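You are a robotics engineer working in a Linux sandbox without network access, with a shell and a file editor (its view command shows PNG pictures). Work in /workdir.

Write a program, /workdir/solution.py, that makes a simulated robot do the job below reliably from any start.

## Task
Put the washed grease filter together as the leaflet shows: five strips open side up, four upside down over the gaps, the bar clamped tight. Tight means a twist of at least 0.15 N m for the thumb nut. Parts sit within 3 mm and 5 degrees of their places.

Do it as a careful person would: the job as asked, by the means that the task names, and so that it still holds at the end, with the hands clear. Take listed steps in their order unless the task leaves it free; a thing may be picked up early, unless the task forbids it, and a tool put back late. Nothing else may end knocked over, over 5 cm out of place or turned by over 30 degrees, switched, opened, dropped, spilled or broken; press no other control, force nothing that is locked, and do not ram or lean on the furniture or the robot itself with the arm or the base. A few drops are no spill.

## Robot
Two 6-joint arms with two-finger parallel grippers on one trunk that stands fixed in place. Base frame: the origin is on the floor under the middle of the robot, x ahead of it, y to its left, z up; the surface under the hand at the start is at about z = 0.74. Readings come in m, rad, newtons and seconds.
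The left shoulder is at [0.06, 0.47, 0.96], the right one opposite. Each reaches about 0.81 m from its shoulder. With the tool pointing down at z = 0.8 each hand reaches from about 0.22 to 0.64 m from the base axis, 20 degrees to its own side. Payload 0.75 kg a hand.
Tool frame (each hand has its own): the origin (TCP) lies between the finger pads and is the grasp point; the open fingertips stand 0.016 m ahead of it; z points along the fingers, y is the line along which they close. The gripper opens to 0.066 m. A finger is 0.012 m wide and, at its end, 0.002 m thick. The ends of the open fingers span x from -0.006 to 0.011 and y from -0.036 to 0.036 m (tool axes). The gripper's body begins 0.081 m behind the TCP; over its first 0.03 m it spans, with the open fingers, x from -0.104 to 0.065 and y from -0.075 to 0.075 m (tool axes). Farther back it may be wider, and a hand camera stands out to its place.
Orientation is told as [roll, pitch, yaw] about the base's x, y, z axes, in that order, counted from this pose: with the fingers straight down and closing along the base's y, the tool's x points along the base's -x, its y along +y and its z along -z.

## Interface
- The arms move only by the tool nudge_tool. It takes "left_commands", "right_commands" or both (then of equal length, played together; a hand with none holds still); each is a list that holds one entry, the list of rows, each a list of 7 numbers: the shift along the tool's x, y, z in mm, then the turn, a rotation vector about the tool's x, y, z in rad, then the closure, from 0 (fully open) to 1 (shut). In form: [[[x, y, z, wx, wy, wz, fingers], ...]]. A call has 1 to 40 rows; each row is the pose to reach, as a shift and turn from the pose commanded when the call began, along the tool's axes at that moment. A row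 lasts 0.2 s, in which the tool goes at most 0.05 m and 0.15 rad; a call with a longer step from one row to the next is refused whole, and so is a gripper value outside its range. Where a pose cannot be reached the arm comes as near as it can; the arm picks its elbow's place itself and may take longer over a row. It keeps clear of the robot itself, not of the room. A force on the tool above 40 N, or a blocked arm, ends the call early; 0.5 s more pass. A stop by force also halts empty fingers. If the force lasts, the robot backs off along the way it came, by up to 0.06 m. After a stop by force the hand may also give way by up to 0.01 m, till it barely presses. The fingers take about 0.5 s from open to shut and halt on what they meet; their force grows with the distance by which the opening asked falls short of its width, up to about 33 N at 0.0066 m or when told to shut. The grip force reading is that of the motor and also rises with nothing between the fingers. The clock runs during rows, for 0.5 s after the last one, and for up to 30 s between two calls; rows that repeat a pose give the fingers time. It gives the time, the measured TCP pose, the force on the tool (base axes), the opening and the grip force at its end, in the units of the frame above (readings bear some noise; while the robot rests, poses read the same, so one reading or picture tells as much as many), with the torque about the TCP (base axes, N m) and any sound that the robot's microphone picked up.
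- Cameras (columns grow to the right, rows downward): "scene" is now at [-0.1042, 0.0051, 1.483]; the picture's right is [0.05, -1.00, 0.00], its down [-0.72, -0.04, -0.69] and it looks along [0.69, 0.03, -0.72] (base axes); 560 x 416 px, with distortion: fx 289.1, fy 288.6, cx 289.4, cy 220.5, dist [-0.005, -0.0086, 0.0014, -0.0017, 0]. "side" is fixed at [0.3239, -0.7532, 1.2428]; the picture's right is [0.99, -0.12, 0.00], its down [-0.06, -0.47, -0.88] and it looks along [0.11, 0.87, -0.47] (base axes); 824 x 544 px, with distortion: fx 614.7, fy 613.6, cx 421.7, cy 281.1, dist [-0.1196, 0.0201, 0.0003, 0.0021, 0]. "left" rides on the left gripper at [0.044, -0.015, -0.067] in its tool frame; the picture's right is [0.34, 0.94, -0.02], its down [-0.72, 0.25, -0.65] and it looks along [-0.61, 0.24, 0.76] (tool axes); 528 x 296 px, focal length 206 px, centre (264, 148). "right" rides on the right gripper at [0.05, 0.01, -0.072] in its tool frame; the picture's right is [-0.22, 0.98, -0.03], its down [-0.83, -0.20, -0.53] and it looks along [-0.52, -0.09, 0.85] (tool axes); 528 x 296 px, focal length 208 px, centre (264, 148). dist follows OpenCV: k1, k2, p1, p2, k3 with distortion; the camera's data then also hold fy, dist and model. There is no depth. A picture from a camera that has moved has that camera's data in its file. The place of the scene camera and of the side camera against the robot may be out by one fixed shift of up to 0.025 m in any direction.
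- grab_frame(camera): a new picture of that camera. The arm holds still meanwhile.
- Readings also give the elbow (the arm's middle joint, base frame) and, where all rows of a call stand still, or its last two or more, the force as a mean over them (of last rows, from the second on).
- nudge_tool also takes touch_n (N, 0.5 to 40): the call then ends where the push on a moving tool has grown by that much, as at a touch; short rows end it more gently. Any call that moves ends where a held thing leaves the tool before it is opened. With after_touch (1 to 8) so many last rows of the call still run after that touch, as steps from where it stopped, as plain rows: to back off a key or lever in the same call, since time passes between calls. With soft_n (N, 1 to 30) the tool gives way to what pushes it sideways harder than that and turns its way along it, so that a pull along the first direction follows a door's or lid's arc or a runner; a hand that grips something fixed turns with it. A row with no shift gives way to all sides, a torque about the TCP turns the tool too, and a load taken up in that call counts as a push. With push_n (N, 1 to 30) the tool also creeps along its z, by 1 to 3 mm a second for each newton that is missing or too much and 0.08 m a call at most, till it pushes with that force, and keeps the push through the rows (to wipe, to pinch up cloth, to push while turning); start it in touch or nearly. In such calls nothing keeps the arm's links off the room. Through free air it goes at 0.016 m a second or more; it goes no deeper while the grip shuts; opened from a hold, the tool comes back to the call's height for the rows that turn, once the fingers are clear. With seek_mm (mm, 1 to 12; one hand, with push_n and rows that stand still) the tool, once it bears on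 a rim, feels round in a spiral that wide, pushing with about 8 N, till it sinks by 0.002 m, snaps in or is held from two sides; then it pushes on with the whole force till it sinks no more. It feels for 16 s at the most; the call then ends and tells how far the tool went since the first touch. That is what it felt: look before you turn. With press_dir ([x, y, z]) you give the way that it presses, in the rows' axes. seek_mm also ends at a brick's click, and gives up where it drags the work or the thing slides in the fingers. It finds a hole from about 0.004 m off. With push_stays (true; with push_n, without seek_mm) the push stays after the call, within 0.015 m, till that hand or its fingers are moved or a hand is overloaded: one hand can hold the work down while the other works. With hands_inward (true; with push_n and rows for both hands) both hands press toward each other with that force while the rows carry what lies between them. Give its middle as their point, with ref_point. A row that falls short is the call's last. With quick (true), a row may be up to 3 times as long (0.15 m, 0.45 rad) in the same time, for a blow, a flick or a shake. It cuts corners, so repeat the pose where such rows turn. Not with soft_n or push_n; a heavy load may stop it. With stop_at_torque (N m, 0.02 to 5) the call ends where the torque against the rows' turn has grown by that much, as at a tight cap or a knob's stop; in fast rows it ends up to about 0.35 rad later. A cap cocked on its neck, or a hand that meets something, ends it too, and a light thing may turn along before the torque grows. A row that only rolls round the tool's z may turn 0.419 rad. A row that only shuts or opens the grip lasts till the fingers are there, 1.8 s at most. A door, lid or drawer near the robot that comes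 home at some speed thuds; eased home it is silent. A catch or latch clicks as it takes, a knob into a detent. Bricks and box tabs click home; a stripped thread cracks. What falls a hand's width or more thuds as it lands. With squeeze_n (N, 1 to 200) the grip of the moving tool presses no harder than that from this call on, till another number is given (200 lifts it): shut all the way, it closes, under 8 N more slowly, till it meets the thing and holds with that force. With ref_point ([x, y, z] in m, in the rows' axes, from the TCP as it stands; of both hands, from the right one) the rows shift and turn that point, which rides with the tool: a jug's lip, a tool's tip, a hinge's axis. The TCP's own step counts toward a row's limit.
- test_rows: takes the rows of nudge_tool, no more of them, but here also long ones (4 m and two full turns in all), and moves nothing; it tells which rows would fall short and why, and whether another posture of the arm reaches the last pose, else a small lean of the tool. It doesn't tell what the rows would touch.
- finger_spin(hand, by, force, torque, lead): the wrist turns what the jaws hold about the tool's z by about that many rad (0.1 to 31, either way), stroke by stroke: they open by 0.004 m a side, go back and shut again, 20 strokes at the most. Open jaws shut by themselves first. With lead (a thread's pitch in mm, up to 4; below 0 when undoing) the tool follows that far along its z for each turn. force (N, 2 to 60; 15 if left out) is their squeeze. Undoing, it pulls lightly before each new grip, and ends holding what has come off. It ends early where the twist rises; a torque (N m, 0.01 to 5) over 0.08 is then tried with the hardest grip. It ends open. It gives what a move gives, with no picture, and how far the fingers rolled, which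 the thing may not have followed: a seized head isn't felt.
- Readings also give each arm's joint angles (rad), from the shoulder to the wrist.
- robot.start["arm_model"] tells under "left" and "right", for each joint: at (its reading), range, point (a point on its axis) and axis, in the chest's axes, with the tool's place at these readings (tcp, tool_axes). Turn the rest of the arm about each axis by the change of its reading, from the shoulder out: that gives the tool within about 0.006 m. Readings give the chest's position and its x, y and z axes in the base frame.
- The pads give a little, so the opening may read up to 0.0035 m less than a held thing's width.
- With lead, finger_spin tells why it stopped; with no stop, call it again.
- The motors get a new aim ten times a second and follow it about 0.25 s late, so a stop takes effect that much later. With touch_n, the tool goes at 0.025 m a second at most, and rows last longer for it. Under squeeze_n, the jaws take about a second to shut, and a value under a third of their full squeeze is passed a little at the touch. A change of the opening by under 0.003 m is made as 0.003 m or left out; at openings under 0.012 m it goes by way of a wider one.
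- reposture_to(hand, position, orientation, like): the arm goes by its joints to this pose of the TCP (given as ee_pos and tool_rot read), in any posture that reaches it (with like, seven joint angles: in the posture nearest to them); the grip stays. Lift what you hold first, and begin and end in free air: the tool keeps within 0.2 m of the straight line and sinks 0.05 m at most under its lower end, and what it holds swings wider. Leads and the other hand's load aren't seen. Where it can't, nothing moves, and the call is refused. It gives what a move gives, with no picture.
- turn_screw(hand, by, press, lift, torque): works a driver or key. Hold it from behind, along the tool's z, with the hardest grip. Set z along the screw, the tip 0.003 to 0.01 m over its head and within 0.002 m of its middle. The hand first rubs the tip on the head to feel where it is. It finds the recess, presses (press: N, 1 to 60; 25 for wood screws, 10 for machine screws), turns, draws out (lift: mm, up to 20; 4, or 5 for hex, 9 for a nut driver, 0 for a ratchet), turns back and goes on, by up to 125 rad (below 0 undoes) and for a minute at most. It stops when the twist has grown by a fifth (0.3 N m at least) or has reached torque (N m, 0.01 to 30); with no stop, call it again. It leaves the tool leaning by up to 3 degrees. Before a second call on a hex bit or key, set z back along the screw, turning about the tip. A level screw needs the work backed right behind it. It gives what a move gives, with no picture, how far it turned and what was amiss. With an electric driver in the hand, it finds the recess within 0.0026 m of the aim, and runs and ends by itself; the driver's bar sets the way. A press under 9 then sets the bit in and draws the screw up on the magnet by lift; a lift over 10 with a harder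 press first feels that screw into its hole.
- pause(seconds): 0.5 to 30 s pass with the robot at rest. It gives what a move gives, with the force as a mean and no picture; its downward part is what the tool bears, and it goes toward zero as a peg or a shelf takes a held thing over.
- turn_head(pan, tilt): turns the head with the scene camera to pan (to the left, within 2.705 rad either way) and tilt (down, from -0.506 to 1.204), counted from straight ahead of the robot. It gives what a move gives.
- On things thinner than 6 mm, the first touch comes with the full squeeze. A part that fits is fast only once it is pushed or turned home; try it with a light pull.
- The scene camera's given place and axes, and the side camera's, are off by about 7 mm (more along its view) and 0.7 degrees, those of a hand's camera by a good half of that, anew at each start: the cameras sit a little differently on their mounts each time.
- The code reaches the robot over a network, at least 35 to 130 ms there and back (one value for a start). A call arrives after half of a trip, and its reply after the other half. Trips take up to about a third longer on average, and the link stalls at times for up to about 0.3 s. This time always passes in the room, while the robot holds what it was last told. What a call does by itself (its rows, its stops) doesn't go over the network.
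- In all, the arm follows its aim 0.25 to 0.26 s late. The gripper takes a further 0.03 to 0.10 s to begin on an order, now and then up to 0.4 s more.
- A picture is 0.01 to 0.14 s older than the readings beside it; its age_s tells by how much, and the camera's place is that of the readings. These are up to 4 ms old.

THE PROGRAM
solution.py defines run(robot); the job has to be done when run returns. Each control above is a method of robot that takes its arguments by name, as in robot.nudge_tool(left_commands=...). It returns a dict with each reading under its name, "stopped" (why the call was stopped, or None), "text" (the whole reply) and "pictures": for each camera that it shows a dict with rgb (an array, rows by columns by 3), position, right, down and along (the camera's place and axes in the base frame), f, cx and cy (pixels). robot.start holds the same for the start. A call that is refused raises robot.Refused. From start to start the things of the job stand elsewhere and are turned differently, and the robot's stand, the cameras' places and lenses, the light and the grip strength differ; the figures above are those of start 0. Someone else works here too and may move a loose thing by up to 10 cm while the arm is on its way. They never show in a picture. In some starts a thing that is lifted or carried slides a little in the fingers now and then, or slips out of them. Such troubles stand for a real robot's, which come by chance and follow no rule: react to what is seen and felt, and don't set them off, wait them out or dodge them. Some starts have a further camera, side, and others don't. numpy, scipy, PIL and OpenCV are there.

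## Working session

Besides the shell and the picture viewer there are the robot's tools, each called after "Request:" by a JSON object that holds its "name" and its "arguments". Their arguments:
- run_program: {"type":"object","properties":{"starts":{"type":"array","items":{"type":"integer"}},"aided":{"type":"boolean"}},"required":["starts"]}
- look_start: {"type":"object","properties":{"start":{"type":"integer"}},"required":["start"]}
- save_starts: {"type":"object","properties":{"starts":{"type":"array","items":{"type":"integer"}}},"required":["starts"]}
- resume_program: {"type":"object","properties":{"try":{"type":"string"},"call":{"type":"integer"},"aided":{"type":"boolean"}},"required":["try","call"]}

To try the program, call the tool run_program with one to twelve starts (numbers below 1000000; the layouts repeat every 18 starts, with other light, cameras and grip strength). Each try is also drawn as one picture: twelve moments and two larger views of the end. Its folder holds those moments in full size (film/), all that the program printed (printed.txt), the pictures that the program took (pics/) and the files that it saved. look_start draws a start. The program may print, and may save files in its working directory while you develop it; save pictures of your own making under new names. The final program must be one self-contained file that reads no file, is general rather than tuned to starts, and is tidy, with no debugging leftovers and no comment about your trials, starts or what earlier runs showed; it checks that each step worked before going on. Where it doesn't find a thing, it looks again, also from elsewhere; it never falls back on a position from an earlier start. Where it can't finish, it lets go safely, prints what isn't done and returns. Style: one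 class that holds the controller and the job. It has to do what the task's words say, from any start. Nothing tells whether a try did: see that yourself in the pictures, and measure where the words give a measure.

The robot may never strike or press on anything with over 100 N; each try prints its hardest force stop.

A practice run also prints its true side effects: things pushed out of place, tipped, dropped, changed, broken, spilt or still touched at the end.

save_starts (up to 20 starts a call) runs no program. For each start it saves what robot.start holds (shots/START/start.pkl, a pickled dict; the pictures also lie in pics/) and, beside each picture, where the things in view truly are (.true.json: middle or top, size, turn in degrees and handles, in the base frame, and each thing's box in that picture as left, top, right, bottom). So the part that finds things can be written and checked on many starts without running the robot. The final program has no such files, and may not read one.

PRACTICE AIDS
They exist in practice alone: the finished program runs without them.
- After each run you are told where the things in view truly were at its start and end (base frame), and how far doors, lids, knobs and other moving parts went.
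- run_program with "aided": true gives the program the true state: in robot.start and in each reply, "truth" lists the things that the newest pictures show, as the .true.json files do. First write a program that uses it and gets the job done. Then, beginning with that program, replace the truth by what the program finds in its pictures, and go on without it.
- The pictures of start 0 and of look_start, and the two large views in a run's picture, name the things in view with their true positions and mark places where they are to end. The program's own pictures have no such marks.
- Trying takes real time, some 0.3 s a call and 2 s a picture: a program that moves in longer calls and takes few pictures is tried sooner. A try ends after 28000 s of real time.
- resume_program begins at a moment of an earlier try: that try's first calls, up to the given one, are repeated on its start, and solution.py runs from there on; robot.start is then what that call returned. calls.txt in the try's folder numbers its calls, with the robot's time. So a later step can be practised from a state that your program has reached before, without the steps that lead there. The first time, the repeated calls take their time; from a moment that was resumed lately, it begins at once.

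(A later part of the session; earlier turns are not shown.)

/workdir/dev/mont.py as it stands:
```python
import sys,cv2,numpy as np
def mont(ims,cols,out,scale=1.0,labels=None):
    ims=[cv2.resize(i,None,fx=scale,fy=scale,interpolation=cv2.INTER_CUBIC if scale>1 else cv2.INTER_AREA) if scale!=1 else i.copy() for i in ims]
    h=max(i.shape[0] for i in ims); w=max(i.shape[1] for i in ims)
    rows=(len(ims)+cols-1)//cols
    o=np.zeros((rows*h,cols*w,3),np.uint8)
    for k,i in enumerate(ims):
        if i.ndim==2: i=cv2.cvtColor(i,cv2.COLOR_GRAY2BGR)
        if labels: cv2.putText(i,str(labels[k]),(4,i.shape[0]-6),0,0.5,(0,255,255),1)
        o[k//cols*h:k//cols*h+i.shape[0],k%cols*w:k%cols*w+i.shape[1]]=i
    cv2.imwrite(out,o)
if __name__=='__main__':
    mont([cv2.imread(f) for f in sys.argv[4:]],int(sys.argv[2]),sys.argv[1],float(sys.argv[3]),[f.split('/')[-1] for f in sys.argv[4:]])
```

View /workdir/v/a.png

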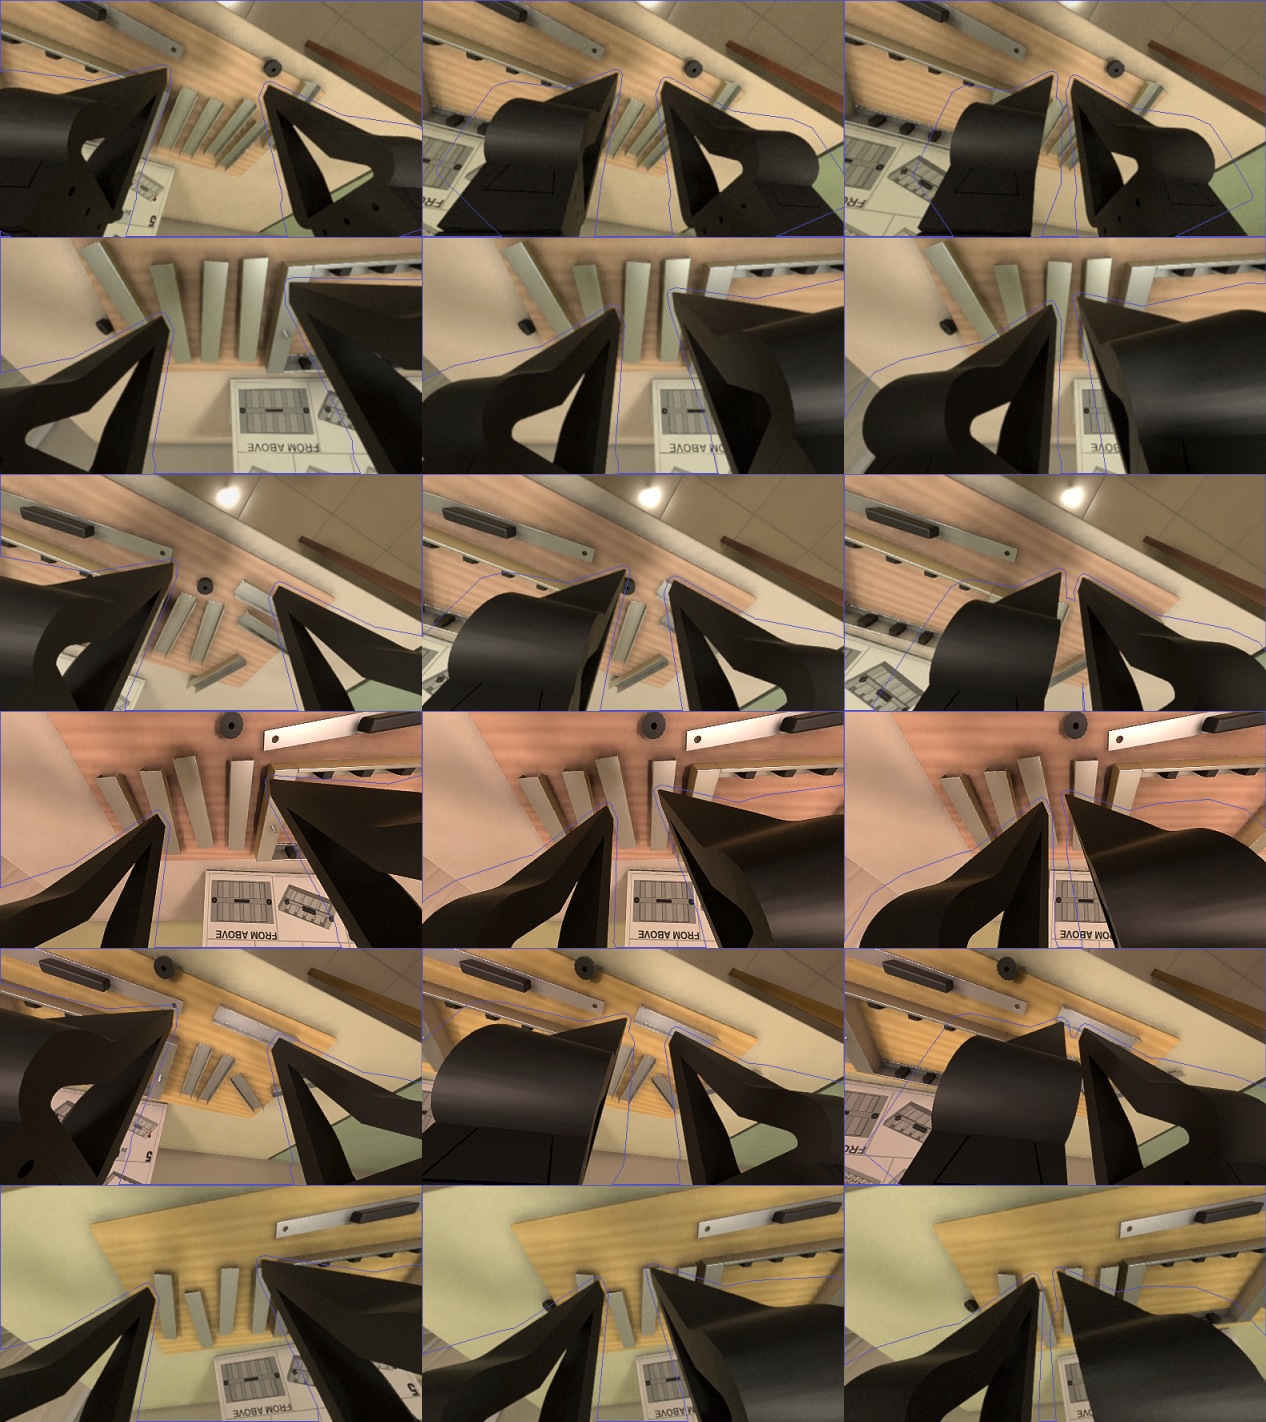

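```bash
cd /workdir && ls -la . src dev runs && cat src/a_geometry.py
```

```text
.:
total 48
drwxr-xr-x  9 agent agent 4096 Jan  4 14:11 .
drwxr-xr-x 22 root  root  4096 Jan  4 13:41 ..
drwxr-xr-x  2 agent agent 4096 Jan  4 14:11 dev
drwxr-xr-x  2 agent agent 4096 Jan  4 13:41 pics
drwxr-xr-x 11 agent agent 4096 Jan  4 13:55 runs
drwxr-xr-x 28 agent agent 4096 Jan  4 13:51 shots
-rw-r--r--  1 agent agent 7077 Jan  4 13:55 solution.py
drwxr-xr-x  2 agent agent 4096 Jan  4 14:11 src
drwxr-xr-x  3 agent agent 4096 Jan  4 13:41 start0
drwxr-xr-x  2 agent agent 4096 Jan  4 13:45 v

dev:
total 216
drwxr-xr-x 2 agent agent   4096 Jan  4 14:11 .
drwxr-xr-x 9 agent agent   4096 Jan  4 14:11 ..
-rw-r--r-- 1 agent agent    924 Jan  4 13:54 an1.py
-rw-r--r-- 1 agent agent   1551 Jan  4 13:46 base0.py
-rw-r--r-- 1 agent agent    367 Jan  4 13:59 data.py
-rw-r--r-- 1 agent agent    499 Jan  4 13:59 f1.py
-rw-r--r-- 1 agent agent   1075 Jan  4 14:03 f2.py
-rw-r--r-- 1 agent agent    976 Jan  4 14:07 f3.py
-rw-r--r-- 1 agent agent  35978 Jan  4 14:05 fv.pkl
-rw-r--r-- 1 agent agent 110086 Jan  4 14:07 fv2.pkl
-rw-r--r-- 1 agent agent   3650 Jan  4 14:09 g1.py
-rw-r--r-- 1 agent agent    667 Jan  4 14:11 g2.py
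-rw-r--r-- 1 agent agent   2101 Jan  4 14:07 k1.py
-rw-r--r-- 1 agent agent   5025 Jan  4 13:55 kin.py
-rw-r--r-- 1 agent agent   1391 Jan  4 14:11 lib.py
-rw-r--r-- 1 agent agent    797 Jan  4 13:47 mont.py
-rw-r--r-- 1 agent agent   9471 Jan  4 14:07 vis0.py

runs:
total 44
drwxr-xr-x 11 agent agent 4096 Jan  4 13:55 .
drwxr-xr-x  9 agent agent 4096 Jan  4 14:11 ..
drwxr-xr-x  4 agent agent 4096 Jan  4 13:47 002_start0
drwxr-xr-x  4 agent agent 4096 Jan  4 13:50 003_start0
drwxr-xr-x  4 agent agent 4096 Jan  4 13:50 003_start1
drwxr-xr-x  4 agent agent 4096 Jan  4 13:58 005_start0
drwxr-xr-x  4 agent agent 4096 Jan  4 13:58 005_start1
drwxr-xr-x  4 agent agent 4096 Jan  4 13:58 005_start10
drwxr-xr-x  4 agent agent 4096 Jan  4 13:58 005_start13
drwxr-xr-x  4 agent agent 4096 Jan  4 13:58 005_start2
drwxr-xr-x  4 agent agent 4096 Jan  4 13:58 005_start3

src:
total 36
drwxr-xr-x 2 agent agent  4096 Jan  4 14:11 .
drwxr-xr-x 9 agent agent  4096 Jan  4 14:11 ..
-rw-r--r-- 1 agent agent 10824 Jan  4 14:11 a_geometry.py
-rw-r--r-- 1 agent agent 15381 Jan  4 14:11 b_vision.py
"""Puts a baffle grease filter together: nine strips, the clamp bar and two thumb nuts.

All parts are found by fitting edge models to pictures. The filter's frame and the robot's
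own fingers serve as the targets on which the arms and the hand cameras are calibrated.
Poses are 4 x 4 matrices in the base frame, lengths are metres unless said otherwise.
"""
import itertools
from types import SimpleNamespace as Record

import cv2
import numpy as np
from scipy.optimize import least_squares
from scipy.spatial.transform import Rotation

HANDS = {"left": 1, "right": -1}
JOINTS = [0, 1, 3, 4, 5, 6]
DOWN = np.diag([-1.0, 1.0, -1.0, 1.0])
WRIST = 0.2
REACH = 0.588
OPEN = 0.066
TIP = np.array([0.0036, 0.0, 0.016])

# The filter's proportions. Its size is measured, as a factor on these.
PITCH = 0.05
FRAME = Record(x=0.1461, y=0.0912, top=0.0281, inner_x=0.11685, inner_y=0.08645, ledge_y=0.06915,
               ledge=0.00235, block_y=0.07585, block_top=0.0259, stud_x=0.1315, stud_r=0.0026,
               stud_top=0.048)
STRIP = Record(x=0.085, y=0.016, z=0.0085, wall=0.001)
BAR = Record(x=0.1455, y=0.01175, top=0.003, grip_x=0.035, grip_y=0.007, grip_top=0.0275,
             hole_r=0.0042)
NUT = Record(r=0.013, z=0.0085, hole_r=0.003)


# ---------------------------------------------------------------- poses

def rigid(rotation, position):
    matrix = np.eye(4)
    matrix[:3, :3], matrix[:3, 3] = rotation, position
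    return matrix


def shift(x=0.0, y=0.0, z=0.0):
    return rigid(np.eye(3), (x, y, z))


def turn(x=0.0, y=0.0, z=0.0):
    return rigid(cv2.Rodrigues(np.array([x, y, z], float))[0], 0.0)


def inverse(pose):
    return rigid(pose[:3, :3].T, -pose[:3, :3].T @ pose[:3, 3])


def from_vector(vector):
    return shift(*vector[:3]) @ turn(*vector[3:])


def to_vector(pose):
    return np.r_[pose[:3, 3], Rotation.from_matrix(pose[:3, :3]).as_rotvec()]


def apply(pose, points):
    return np.asarray(points) @ pose[:3, :3].T + pose[:3, 3]


def adjoint(pose):
    """Carries small shifts and turns from the axes of pose into the axes it is given in."""
    rotation = pose[:3, :3]
    return np.block([[rotation, np.cross(pose[:3, 3], rotation.T).T], [np.zeros((3, 3)), rotation]])


def heading(pose):
    return np.arctan2(pose[1, 0], pose[0, 0])


def norm(vectors):
    return np.linalg.norm(vectors, axis=-1)


def unit(vectors):
    return vectors / (norm(vectors)[..., None] + 1e-12)


def spread(across, up, lean, swing, pose=None):
    """The root of a pose's covariance in its own axes, told about its z or else the vertical."""
    root = np.diag([across, across, up, lean, lean, swing])
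    return root if pose is None else adjoint(rigid(pose[:3, :3].T, 0.0)) @ root


# ---------------------------------------------------------------- kinematics

def chain_of(start, hand):
    model, chest = start["arm_model"][hand], np.array(start["chest position"])
    axes = Rotation.from_matrix(np.array(model["tool_axes"]).T).as_matrix()
    return Record(at=np.array(model["at"])[JOINTS], limits=np.array(model["range"])[JOINTS],
                  points=np.array(model["point"])[JOINTS] + chest,
                  axes=unit(np.array(model["axis"])[JOINTS]),
                  tool=rigid(axes, np.array(model["tcp"]) + chest))


def forward(chain, angles, with_jacobian=False):
    pose, axes, points = np.eye(4), [], []
    for axis, point, angle in zip(chain.axes, chain.points, angles - chain.at):
        axes.append(pose[:3, :3] @ axis)
        points.append(apply(pose, point))
        rotation = cv2.Rodrigues(axis * angle)[0]
        pose = pose @ rigid(rotation, point - rotation @ point)
    pose = pose @ chain.tool
    if not with_jacobian:
        return pose
    return pose, np.c_[np.cross(axes, pose[:3, 3] - points), axes].T


def backward(chain, pose, angles):
    """The joint angles near the given ones that bring the tool to pose."""
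    for _ in range(40):
        reached, jacobian = forward(chain, angles, True)
        error = np.r_[(pose - reached)[:3, 3], to_vector(pose @ inverse(reached))[3:]]
        if np.abs(error).max() < 1e-6:
            break
        step = np.linalg.solve(jacobian.T @ jacobian + 1e-6 * np.eye(6), jacobian.T @ error)
        angles = angles + step / max(1.0, np.abs(step).max() / 0.5)
    return angles


def wrist_of(pose):
    return pose[:3, 3] - WRIST * pose[:3, 2]


def stretch(chain, pose):
    return norm(wrist_of(pose) - chain.points[1])


def posture(chain, pose, reach=REACH, margin=0.12):
    """Joint angles for pose with the elbow up and the wrist bent down, or None."""
    if not 0.17 < stretch(chain, pose) < reach:
        return None
    way = wrist_of(pose) - chain.points[1]
    angles = np.array([np.arctan2(way[1], way[0]) * chain.axes[0, 2], 0.3, 1.4, 0.0, 1.4, 0.0])
    reached, jacobian = forward(chain, angles, True)
    angles[5] = to_vector(pose @ inverse(reached))[3:] @ jacobian[3:, 5]
    angles = backward(chain, pose, angles)
    angles[5] = (angles[5] + np.pi) % (2 * np.pi) - np.pi
    inside = (angles > chain.limits[:, 0] + margin) & (angles < chain.limits[:, 1] - margin)
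    exact = np.abs(forward(chain, angles) - pose).max() < 1e-4
    return angles if exact and inside.all() and abs(angles[3]) < 1.4 and angles[4] > 0.3 else None


# ---------------------------------------------------------------- shapes

def box(x, y, z):
    return np.sort(np.array([x, y, z], float).T, axis=0)


def corners(solid):
    return np.array(list(itertools.product(*solid.T)))


def box_edges(solid):
    return [(a, b) for a, b in itertools.combinations(corners(solid), 2) if (a != b).sum() == 1]


def ring(x, z, radius, count):
    angles = np.linspace(0, 2 * np.pi, count + 1)
    radius = 2 * radius / (1 + np.cos(np.pi / count))
    points = np.c_[x + radius * np.cos(angles), radius * np.sin(angles), np.full(count + 1, z)]
    return list(zip(points, points[1:]))


def shape_of(edges, solids, size=1.0, rods=(), dark=()):
    """Edges, the boxes that hide them, upright rods (x, radius, foot, top) and black spots."""
    edges = size * np.array(edges, float)
    return Record(edges=edges, solids=size * np.reshape(solids, (-1, 2, 3)),
                  rods=size * np.reshape(rods, (-1, 4)), dark=size * np.reshape(dark, (-1, 3)),
                  bounds=np.array([edges.min((0, 1)), edges.max((0, 1))]))


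def frame_shape(size):
    f, edges, solids, rods = FRAME, [], [], []
    outline = [(-0.00805, f.ledge), (-0.00805, 0.0211), (-0.00585, f.block_top),
               (0.00585, f.block_top), (0.00805, 0.0211), (0.00805, f.ledge)]
    for side in (-1, 1):
        x, y, inner_x, inner_y = side * np.array([f.x, f.y, f.inner_x, f.inner_y])
        solids += [box((inner_x, x), (-y, y), (0, f.top)), box((-x, x), (inner_y, y), (0, f.top)),
                   box((-x, x), (side * f.ledge_y, y), (0, f.ledge))]
        for b, z in ((f.inner_y, f.top), (f.ledge_y, 0)):
            edges.append(((inner_x, -b, z), (inner_x, b, z)))
        for b, z in ((inner_y, f.top), (inner_y, f.ledge), (side * f.ledge_y, f.ledge)):
            edges.append(((-inner_x, b, z), (inner_x, b, z)))
        for a in (-inner_x, inner_x):
            edges += [((a, inner_y, f.ledge), (a, inner_y, f.top)),
                      ((a, inner_y, f.ledge), (a, side * f.ledge_y, f.ledge))]
        for middle in (np.arange(4) - 1.5) * PITCH:
            face = np.array([(middle + a, side * f.block_y, z) for a, z in outline])
            back = np.array([(middle + a, inner_y, z) for a, z in outline])
            edges += [(ends[k - 1], ends[k]) for ends in (face, back) for k in range(6)]
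            edges += [(face[k], back[k]) for k in (0, 2, 3, 5)]
            solids += [box((middle - a, middle + a), (side * f.block_y, y), (0, z))
                       for a, z in outline[3:5]]
        rods.append((side * f.stud_x, f.stud_r, f.top, f.stud_top))
        edges += ring(side * f.stud_x, f.stud_top, f.stud_r, 6)
    return shape_of(edges + box_edges(box((-f.x, f.x), (-f.y, f.y), (0, f.top))), solids, size, rods)


def strip_shape(size):
    """A channel along x, open toward z."""
    x, y, z, wall = STRIP.x, STRIP.y, STRIP.z, STRIP.wall
    rim, floor = y - wall / 2, wall / 2 - z
    edges, solids = [], [box((-x, x), (-y, y), (-z, wall - z))]
    for side in (-1, 1):
        solids.append(box((-x, x), (side * y, side * (y - wall)), (-z, z)))
        edges += [((-x, side * b, c), (x, side * b, c))
                  for b, c in ((rim, z), (y, -z), (y - wall, wall - z))]
        end = [(side * x, b, c) for b, c in ((-rim, z), (-rim, floor), (rim, floor), (rim, z))]
        edges += zip(end, end[1:])
    return shape_of(edges, solids, size)


def bar_shape(size):
    solids = [box((-BAR.x, BAR.x), (-BAR.y, BAR.y), (0, BAR.top)),
              box((-BAR.grip_x, BAR.grip_x), (-BAR.grip_y, BAR.grip_y), (BAR.top, BAR.grip_top))]
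    edges = box_edges(solids[0]) + box_edges(solids[1])
    for side in (-1, 1):
        edges += ring(side * FRAME.stud_x, BAR.top, BAR.hole_r, 8)
    return shape_of(edges, solids, size, dark=[(x, 0, 0.02) for x in (-0.025, 0, 0.025)])


def nut_shape(size):
    edges = []
    for z in (-NUT.z, NUT.z):
        edges += ring(0, z, NUT.r, 20) + ring(0, z, NUT.hole_r, 6)
    dark = [(x, y, 0) for x in (-0.005, 0.005) for y in (-0.005, 0.005)]
    return shape_of(edges, [], size, [(0, NUT.r, -NUT.z, NUT.z)], dark)


def finger_hulls(gap):
    """Convex pieces that wrap the fingers, in the tool's axes."""
    wedge = [(x, y, 16) for x in (-1.5, 8.5) for y in (0, 2.3)]
    wedge += [(x, y, -46) for x in (-24, 21.5) for y in (5, 29)]
    heel = [(x, y, z) for y in (4, 29)
            for x, z in ((16, -24), (27, -40), (29, -46), (27, -54), (24, -64), (-30, -64), (-26, -46))]
    return [(np.array(piece) / 1000 + (0, gap / 2, 0)) * (1, side, 1)
            for piece in (wedge, heel) for side in (-1, 1)]


def body_hulls():
    """Boxes that wrap the rest of a hand: slide, wrist, bracket and camera."""
    return [corners(box(*sides)) / 1000 for sides in (
        ((-28, 28), (-77, 77), (-105, -62)), ((-40, 32), (-35, 35), (-230, -100)),
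        ((-106, -25), (-28, 28), (-135, -81)), ((25, 72), (-32, 32), (-96, -62)))]


def finger_outline(gap):
    """Points on the fingers' silhouette and its directions, with the finger to one same side."""
    points, directions = [], []
    for side in (-1, 1):
        path = np.array([(-21.1, 5.5, -39.9), (-1.2, 0, 16), (8.4, 0, 16), (8.4, 2.2, 16),
                         (14.7, 15.5, -14.9)])
        path = (path / 1000 + (0, gap / 2, 0)) * (1, side, 1)
        for a, b, count in zip(path, path[1:], (30, 8, 0, 24)):
            points += [a + (b - a) * t for t in np.linspace(0.12, 0.9, count)]
            directions += [side * unit(a - b)] * count
    return np.array(points), np.array(directions)
```

```bash
cd /workdir && cat src/b_vision.py && cat dev/lib.py
```

```text
# ---------------------------------------------------------------- pictures

def view_of(picture):
    """A picture without distortion, with its camera."""
    focal = np.array([picture["f"], picture.get("fy", picture["f"])])
    centre = np.array([picture["cx"], picture["cy"]]) - 0.5
    rgb = np.ascontiguousarray(picture["rgb"])
    if picture.get("dist") is not None:
        matrix = np.array([[focal[0], 0, centre[0]], [0, focal[1], centre[1]], [0, 0, 1]])
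        rgb = cv2.undistort(rgb, matrix, np.array(picture["dist"], float))
    lab = cv2.cvtColor(rgb.astype(np.float32) / 255, cv2.COLOR_RGB2Lab)
    gain = np.clip(70 / max(np.percentile(lab[..., 0], 85), 1), 0.8, 2.0)
    axes = Rotation.from_matrix(np.c_[picture["right"], picture["down"], picture["along"]])
    return Record(lab=lab * np.float32(gain * np.array([1, 1.5, 1.5])), focal=focal, centre=centre,
                  pose=rigid(axes.as_matrix(), picture["position"]),
                  free=np.ones(lab.shape[:2], np.uint8), field=None)


def project(view, points):
    """Pixels of points given in the camera's axes."""
    return points[..., :2] / np.maximum(points[..., 2:], 1e-3) * view.focal + view.centre


def pixels_of(view, points):
    return project(view, apply(inverse(view.pose), points))


def read(image, pixels, method=cv2.INTER_LINEAR):
    pixels = np.float32(pixels)
    return cv2.remap(image, pixels[..., 0], pixels[..., 1], method, borderMode=cv2.BORDER_REPLICATE)


def in_sight(view, pixels):
    size = np.array(view.free.shape[::-1])
    inner = np.clip(np.rint(pixels), 3, size - 4).astype(int)
    return (np.abs(inner - pixels) <= 0.5).all(-1) & (view.free[inner[..., 1], inner[..., 0]] > 0)


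def blank_out(view, hulls):
    """Marks what lies behind these convex bodies as unseen."""
    for hull in hulls:
        points = apply(inverse(view.pose), hull)
        if points[:, 2].mean() > 0:
            outline = cv2.convexHull(np.int32(np.rint(project(view, points))))
            cv2.fillConvexPoly(view.free, outline, 0)
            cv2.polylines(view.free, [outline], True, 0, 8)


def edge_field(view):
    """For each pixel the edge's strength, 0 to 1, as a vector at twice the angle of its normal."""
    if view.field is None:
        smooth = cv2.GaussianBlur(view.lab, (0, 0), 0.7)
        gx, gy = cv2.Sobel(smooth, -1, 1, 0) / 8, cv2.Sobel(smooth, -1, 0, 1) / 8
        field = np.dstack([(gx * gx - gy * gy).sum(2), 2 * (gx * gy).sum(2)])
        field = cv2.GaussianBlur(field, (0, 0), 0.7)
        view.field = field * (view.free / (norm(field) + 5.0))[..., None]
    return view.field


def hidden(points, eye, shape):
    """Which points the shape hides from the eye, all in the shape's axes."""
    rays = eye - points
    rays = np.where(np.abs(rays) < 1e-9, 1e-9, rays)
    a = (shape.solids[:, 0] + 1.5e-4 - points[:, None]) / rays[:, None]
    b = (shape.solids[:, 1] - 1.5e-4 - points[:, None]) / rays[:, None]
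    covered = (np.maximum(a, b).min(2).clip(max=1) > np.minimum(a, b).max(2).clip(min=0)).any(1)
    for x, radius, foot, top in shape.rods:
        a, b = (np.array([[foot + 1.5e-4], [top - 1.5e-4]]) - points[:, 2]) / rays[:, 2]
        enter, leave = np.minimum(a, b).clip(min=0), np.maximum(a, b).clip(max=1)
        start, way = points[:, :2] - (x, 0), rays[:, :2]
        nearest = np.clip(-(start * way).sum(1) / (way * way).sum(1), enter, leave)
        covered |= (leave > enter) & (norm(start + nearest[:, None] * way) < 0.97 * radius)
    return covered


def edge_samples(view, shape, pose, others=(), spacing=6):
    """Points along the edges that the view shows, and their directions, in the shape's axes."""
    to_camera = inverse(view.pose) @ pose
    eye, edges = inverse(to_camera)[:3, 3], [shape.edges]
    for x, radius, foot, top in shape.rods:
        a, b = radius * unit(np.array([-eye[1], eye[0] - x]))
        edges.append([[(x + s * a, s * b, foot), (x + s * a, s * b, top)] for s in (-1, 1)])
    edges = np.concatenate(edges)
    ends = apply(to_camera, edges)
    depth = np.maximum(ends[..., 2], 0.05)
    length = norm(np.diff(ends[..., :2] / depth[..., None], axis=1)[:, 0]) * view.focal[0]
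    counts = np.clip(np.ceil(length / spacing - 0.25), 0, 150).astype(int)
    index = np.repeat(np.arange(len(edges)), counts)
    t = (np.arange(len(index)) - (np.cumsum(counts) - counts)[index] + 0.5) / counts[index]
    t = t * depth[index, 0] / (t * depth[index, 0] + (1 - t) * depth[index, 1])
    directions = edges[index, 1] - edges[index, 0]
    points = edges[index, 0] + directions * t[:, None]
    seen = apply(to_camera, points)
    keep = (seen[:, 2] > 0.03) & in_sight(view, project(view, seen))
    keep[keep] = ~hidden(points[keep], eye, shape)
    for other in others:
        into = inverse(other.pose) @ pose
        keep[keep] = ~hidden(apply(into, points[keep]), apply(into, eye), other.shape)
    return points[keep], unit(directions[keep])


def edge_normals(view, pose, points, directions):
    pixels = pixels_of(view, apply(pose, points))
    along = unit(pixels_of(view, apply(pose, points + 1e-4 * directions)) - pixels)
    return pixels, along[:, ::-1] * (-1, 1)


def edge_peaks(view, pixels, normals, reach, rising=False):
    """Where along each normal the colour changes fastest, and how far each such place counts."""
    steps = np.arange(-reach - 1.5, reach + 1.6, 0.5)
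    line = pixels[:, None] + steps[:, None] * normals[:, None]
    along = (normals[:, ::-1] * (1, -1))[:, None]
    profile = np.mean([read(view.lab, line + k * along, cv2.INTER_CUBIC) for k in (-1.5, 0, 1.5)], 0)
    slope = (profile[:, 4:] + profile[:, 3:-1] - profile[:, 1:-3] - profile[:, :-4]) / 3
    slope = slope[..., 0].clip(min=0) if rising else norm(slope)
    a, b, c = slope[:, :-2], slope[:, 1:-1], slope[:, 2:]
    peak = np.where((b > a) & (b >= c), b, 0)
    offsets = steps[3:-3] + (peak > 0) * 0.25 * (c - a) / np.maximum(2 * b - a - c, 1e-6)
    return offsets, peak ** 2 / (peak ** 2 + 4) * np.sqrt(peak / (peak.max(1, keepdims=True) + 1e-6))


def align(views, sampler, pose, expected, root, widths=(2.0, 1.3, 0.9, 0.7), rising=False):
    """Draws a model's edges onto those in the pictures, held back toward the expected pose."""
    stiffness = np.linalg.inv(root @ root.T)
    for width in widths:
        batches = []
        for view in views:
            points, directions = sampler(view, pose)
            if len(points):
                pixels, normals = edge_normals(view, pose, points, directions)
                peaks = edge_peaks(view, pixels, normals, np.ceil(2.5 * width + 1), rising)
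                batches.append((view, points, pixels, normals, *peaks))
        if not batches:
            return Record(pose=pose, score=0.0, count=0, information=np.zeros((6, 6)))
        for _ in range(4):
            information, pull, matched = np.zeros((6, 6)), np.zeros(6), []
            for view, points, pixels, normals, offsets, strengths in batches:
                to_camera = inverse(view.pose) @ pose
                seen = apply(to_camera, points)
                misses = offsets - ((project(view, seen) - pixels) * normals).sum(1)[:, None]
                votes = strengths * np.exp(-0.5 * (misses / width) ** 2)
                total = votes.sum(1)
                weights = total / (total + 0.25)
                slope = normals * view.focal / seen[:, 2:]
                slope = np.c_[slope, -(slope * seen[:, :2]).sum(1) / seen[:, 2]] @ to_camera[:3, :3]
                jacobian = np.c_[slope, np.cross(points, slope)]
                weighted = jacobian.T * weights / (2 * width) ** 2
                information += weighted @ jacobian
                pull += weighted @ ((votes * misses).sum(1) / (total + 1e-9))
                matched.extend(weights)
            pull -= stiffness @ to_vector(inverse(expected) @ pose)
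            pose = pose @ from_vector(np.linalg.solve(information + stiffness, pull))
    return Record(pose=pose, score=np.mean(matched), count=len(matched), information=information)


def refine(views, shape, pose, root, others=(), expected=None, **options):
    def sampler(view, at):
        return edge_samples(view, shape, at, others)
    return align(views, sampler, pose, pose if expected is None else expected, root, **options)


def search(views, shape, pose, root, others=(), draws=1500):
    """The best fit within a spread around pose: random trials, narrowed down, then aligned."""
    batches, random = [], np.random.default_rng(0)
    for view in views:
        points, directions = edge_samples(view, shape, pose, others)
        keep = random.permutation(len(points))[:max(60, 300 // len(views))]
        if len(keep) > 5:
            _, normals = edge_normals(view, pose, points[keep], directions[keep])
            doubled = np.c_[normals[:, 0] ** 2 - normals[:, 1] ** 2, 2 * normals.prod(1)]
            batches.append((view, np.float32(points[keep]), np.float32(doubled)))
    trials = random.normal(size=(draws, root.shape[1]))
    for blur, scatter in ((3.0, 0.4), (2.0, 0.2), (1.4, 0.1), (1.0, 0.05), (0.8, 0.0)):
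        moves = trials @ root.T
        turns = Rotation.from_rotvec(moves[:, 3:]).as_matrix()
        score, count = np.zeros(len(moves)), 1
        for view, points, doubled in batches:
            to_camera = inverse(view.pose) @ pose
            seen = points @ np.float32(to_camera[:3, :3] @ turns).transpose(0, 2, 1)
            seen += np.float32(apply(to_camera, moves[:, :3]))[:, None]
            field = read(cv2.GaussianBlur(edge_field(view), (0, 0), blur), project(view, seen))
            score += (field[..., 0] * doubled[:, 0] + field[..., 1] * doubled[:, 1]).clip(min=0).sum(1)
            count += len(points)
        trials = trials[np.argsort(0.002 * (trials ** 2).sum(1) - score / count)[:30]]
        if scatter:
            trials = np.repeat(trials, 20, axis=0)
            trials = trials + scatter * random.normal(size=trials.shape)
    fits = [refine(views, shape, pose @ from_vector(root @ trial), root, others, pose)
            for trial in (trials[0], trials[15])]
    return max(fits, key=lambda fit: fit.score)


def fit_fingers(view, gap):
    """The tool's pose as a hand camera shows it, from the fingers' dark silhouette."""
    points, directions = finger_outline(gap)
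    _, normals = edge_normals(view, np.eye(4), points, directions)
    place = np.zeros(3)
    for step, blur in ((0.003, 4.0), (0.0007, 1.5)):
        light = cv2.GaussianBlur(np.minimum(view.lab[..., 0], 40), (0, 0), blur)
        trials = place + step * np.array(list(itertools.product(range(-6, 7), repeat=3)))
        pixels = pixels_of(view, points + trials[:, None])
        contrast = read(light, pixels + blur * normals) - read(light, pixels - blur * normals)
        place = trials[contrast.mean(1).argmax()]
    root = adjoint(view.pose) @ spread(0.005, 0.006, 0.005, 0.005)
    return align([view], lambda *_: (points, directions), shift(*place), np.eye(4), root,
                 (3.0, 2.0, 1.2, 0.7, 0.5), rising=True)


def darkness(views, points):
    """The share of the sightings of these points in which they look black."""
    shades = []
    for view in views:
        pixels = pixels_of(view, points)
        shades.extend(read(view.lab, pixels[None])[0, in_sight(view, pixels), 0])
    return np.mean(np.array(shades) < 38) if shades else 0.0


def plan_view(views, area, height, cell=0.002):
    """The views' edges and colours laid onto a level plane, steep and near views counting most."""
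    x, y = np.meshgrid(np.arange(*area[0], cell), np.arange(*area[1], cell))
    grid = np.float32(np.dstack([x, y, np.full_like(x, height)]))
    field, colour, total = np.zeros(x.shape, complex), np.zeros(grid.shape), np.zeros(x.shape)
    for view in views:
        pixels = pixels_of(view, grid)
        distance = norm(grid - view.pose[:3, 3])
        weight = in_sight(view, pixels) * (view.pose[2, 3] - height) ** 3 / distance ** 4
        edge = read(edge_field(view), pixels)
        normal = np.sqrt(edge[..., 0] + 1j * edge[..., 1])
        along_y, along_x = np.gradient(pixels[..., 0] - 1j * pixels[..., 1])
        normal = (normal * along_x).real + 1j * (normal * along_y).real
        field += weight * norm(edge) * (normal / (np.abs(normal) + 1e-9)) ** 2
        colour += weight[..., None] * read(view.lab, pixels)
        total += weight
    return Record(field=field / (total + 0.1), colour=np.float32(colour / (total[..., None] + 1e-9)),
                  seen=total > 0.1, corner=np.array([area[0][0], area[1][0]]), cell=cell)


def turned(plan, angle):
    """Lays a plan's x along a heading: a function for its images, and one from pixels to places."""
    rows, columns = plan.field.shape
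    rotation = turn(z=angle)[:2, :2]
    size = np.int32(np.abs(rotation.T) @ (columns, rows))
    matrix = np.c_[rotation, np.array([columns, rows]) / 2 - rotation @ size / 2]

    def warp(image):
        return cv2.warpAffine(np.float32(image), matrix, tuple(size),
                              flags=cv2.INTER_LINEAR | cv2.WARP_INVERSE_MAP)
    return warp, lambda column, row: plan.corner + plan.cell * matrix @ (column, row, 1)


def line_evidence(plan, angle):
    """How much each cell of a plan looks like an edge along this heading."""
    strength = np.abs(plan.field)
    agreement = -(plan.field * np.exp(-2j * angle)).real / (strength + 1e-9)
    return strength * agreement.clip(min=0) ** 3


def summits(score, count):
    rows, columns = np.nonzero((score >= cv2.dilate(score, np.ones((7, 7)))) & (score > 0.05))
    best = np.argsort(-score[rows, columns])[:count]
    return zip(score[rows, columns][best], columns[best], rows[best])


def rectangles(plan, half_length, half_width, count):
    """The likeliest level poses, at height nought, of a rectangle's outline in a plan."""
    a, b, found = round(half_length / plan.cell), round(half_width / plan.cell), []
    for angle in np.arange(0, np.pi, 0.004 / half_length):
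        warp, place = turned(plan, angle)
        sides = cv2.blur(warp(line_evidence(plan, angle)), (2 * a + 1, 3))
        ends = cv2.blur(warp(line_evidence(plan, angle + np.pi / 2)), (5, 2 * b + 1))
        score = (np.sqrt(np.abs(np.roll(sides, b, 0) * np.roll(sides, -b, 0)))
                 + 0.25 * (np.roll(ends, a, 1) + np.roll(ends, -a, 1)))
        found += [(value, shift(*place(column, row)) @ turn(z=angle))
                  for value, column, row in summits(score, count)]
    chosen = []
    for _, pose in sorted(found, key=lambda entry: -entry[0]):
        offsets = [np.abs(inverse(other) @ pose) for other in chosen]
        if all(o[0, 3] > 0.03 or o[1, 3] > 0.008 or o[1, 0] > 0.2 for o in offsets):
            chosen.append(pose)
        if len(chosen) == count:
            break
    return chosen


def dark_spots(plan, radius, count):
    """The likeliest places of a black disc in a plan."""
    light = np.float32(np.where(plan.seen, plan.colour[..., 0], 30).clip(25, 55) / 30)
    radius /= plan.cell
    size = 2 * int(1.5 * radius) + 1
    around = cv2.morphologyEx(light, cv2.MORPH_CLOSE,
                              cv2.getStructuringElement(cv2.MORPH_ELLIPSE, (size, size)))
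    score = cv2.GaussianBlur(around - light, (0, 0), 0.6 * radius)
    return [shift(*(plan.corner + plan.cell * np.array([column, row])))
            for _, column, row in summits(score, count)]


import sys,time,pickle,glob,os
sys.path.insert(0,'/workdir/dev')
from mont import mont
exec(compile(''.join(open(f).read() for f in sorted(glob.glob('/workdir/src/*.py'))),'core','exec'))
np.set_printoptions(precision=2,suppress=True,linewidth=200)
cv2.setNumThreads(1)
def load(run):
    L=pickle.load(open(f'/workdir/runs/{run}/log.pkl','rb')); P=[]
    for o in L[1:]:
        if 'taken' in o and o.get('pictures'):
            (c,p),=o['pictures'].items(); P.append(dict(cam=c,tag=o['tag'],pic=p,o=o,img=p['rgb'][...,::-1].copy()))
    return L,P
def bgr(v):
    return np.uint8(255*cv2.cvtColor(v.lab/np.float32([1,1.5,1.5]),cv2.COLOR_Lab2BGR).clip(0,1))
COL=[(0,255,0),(255,255,0),(0,0,255),(255,0,255),(0,255,255),(255,128,0)]
def draw(v,items,sc=2,mask=True):
    im=cv2.resize(bgr(v),None,fx=sc,fy=sc,interpolation=cv2.INTER_CUBIC)
    if mask:
        cs,_=cv2.findContours(cv2.resize(v.free,im.shape[1::-1],interpolation=0),cv2.RETR_LIST,cv2.CHAIN_APPROX_NONE); cv2.drawContours(im,cs,-1,(200,80,80),1)
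    for k,p in enumerate(items):
        P=edge_samples(v,p.shape,p.pose,[o for o in items if o is not p],max(2.5,5/sc))[0]
        for u in (pixels_of(v,apply(p.pose,P))+0.5)*sc-0.5: cv2.circle(im,tuple(np.rint(u*16).astype(int)),8,COL[k%6],-1,cv2.LINE_AA,4)
    return im
def rd(o,h): return rigid(Rotation.from_euler('xyz',o[h+'_tool_rot']).as_matrix(),o[h+'_ee_pos'])@DOWN
```

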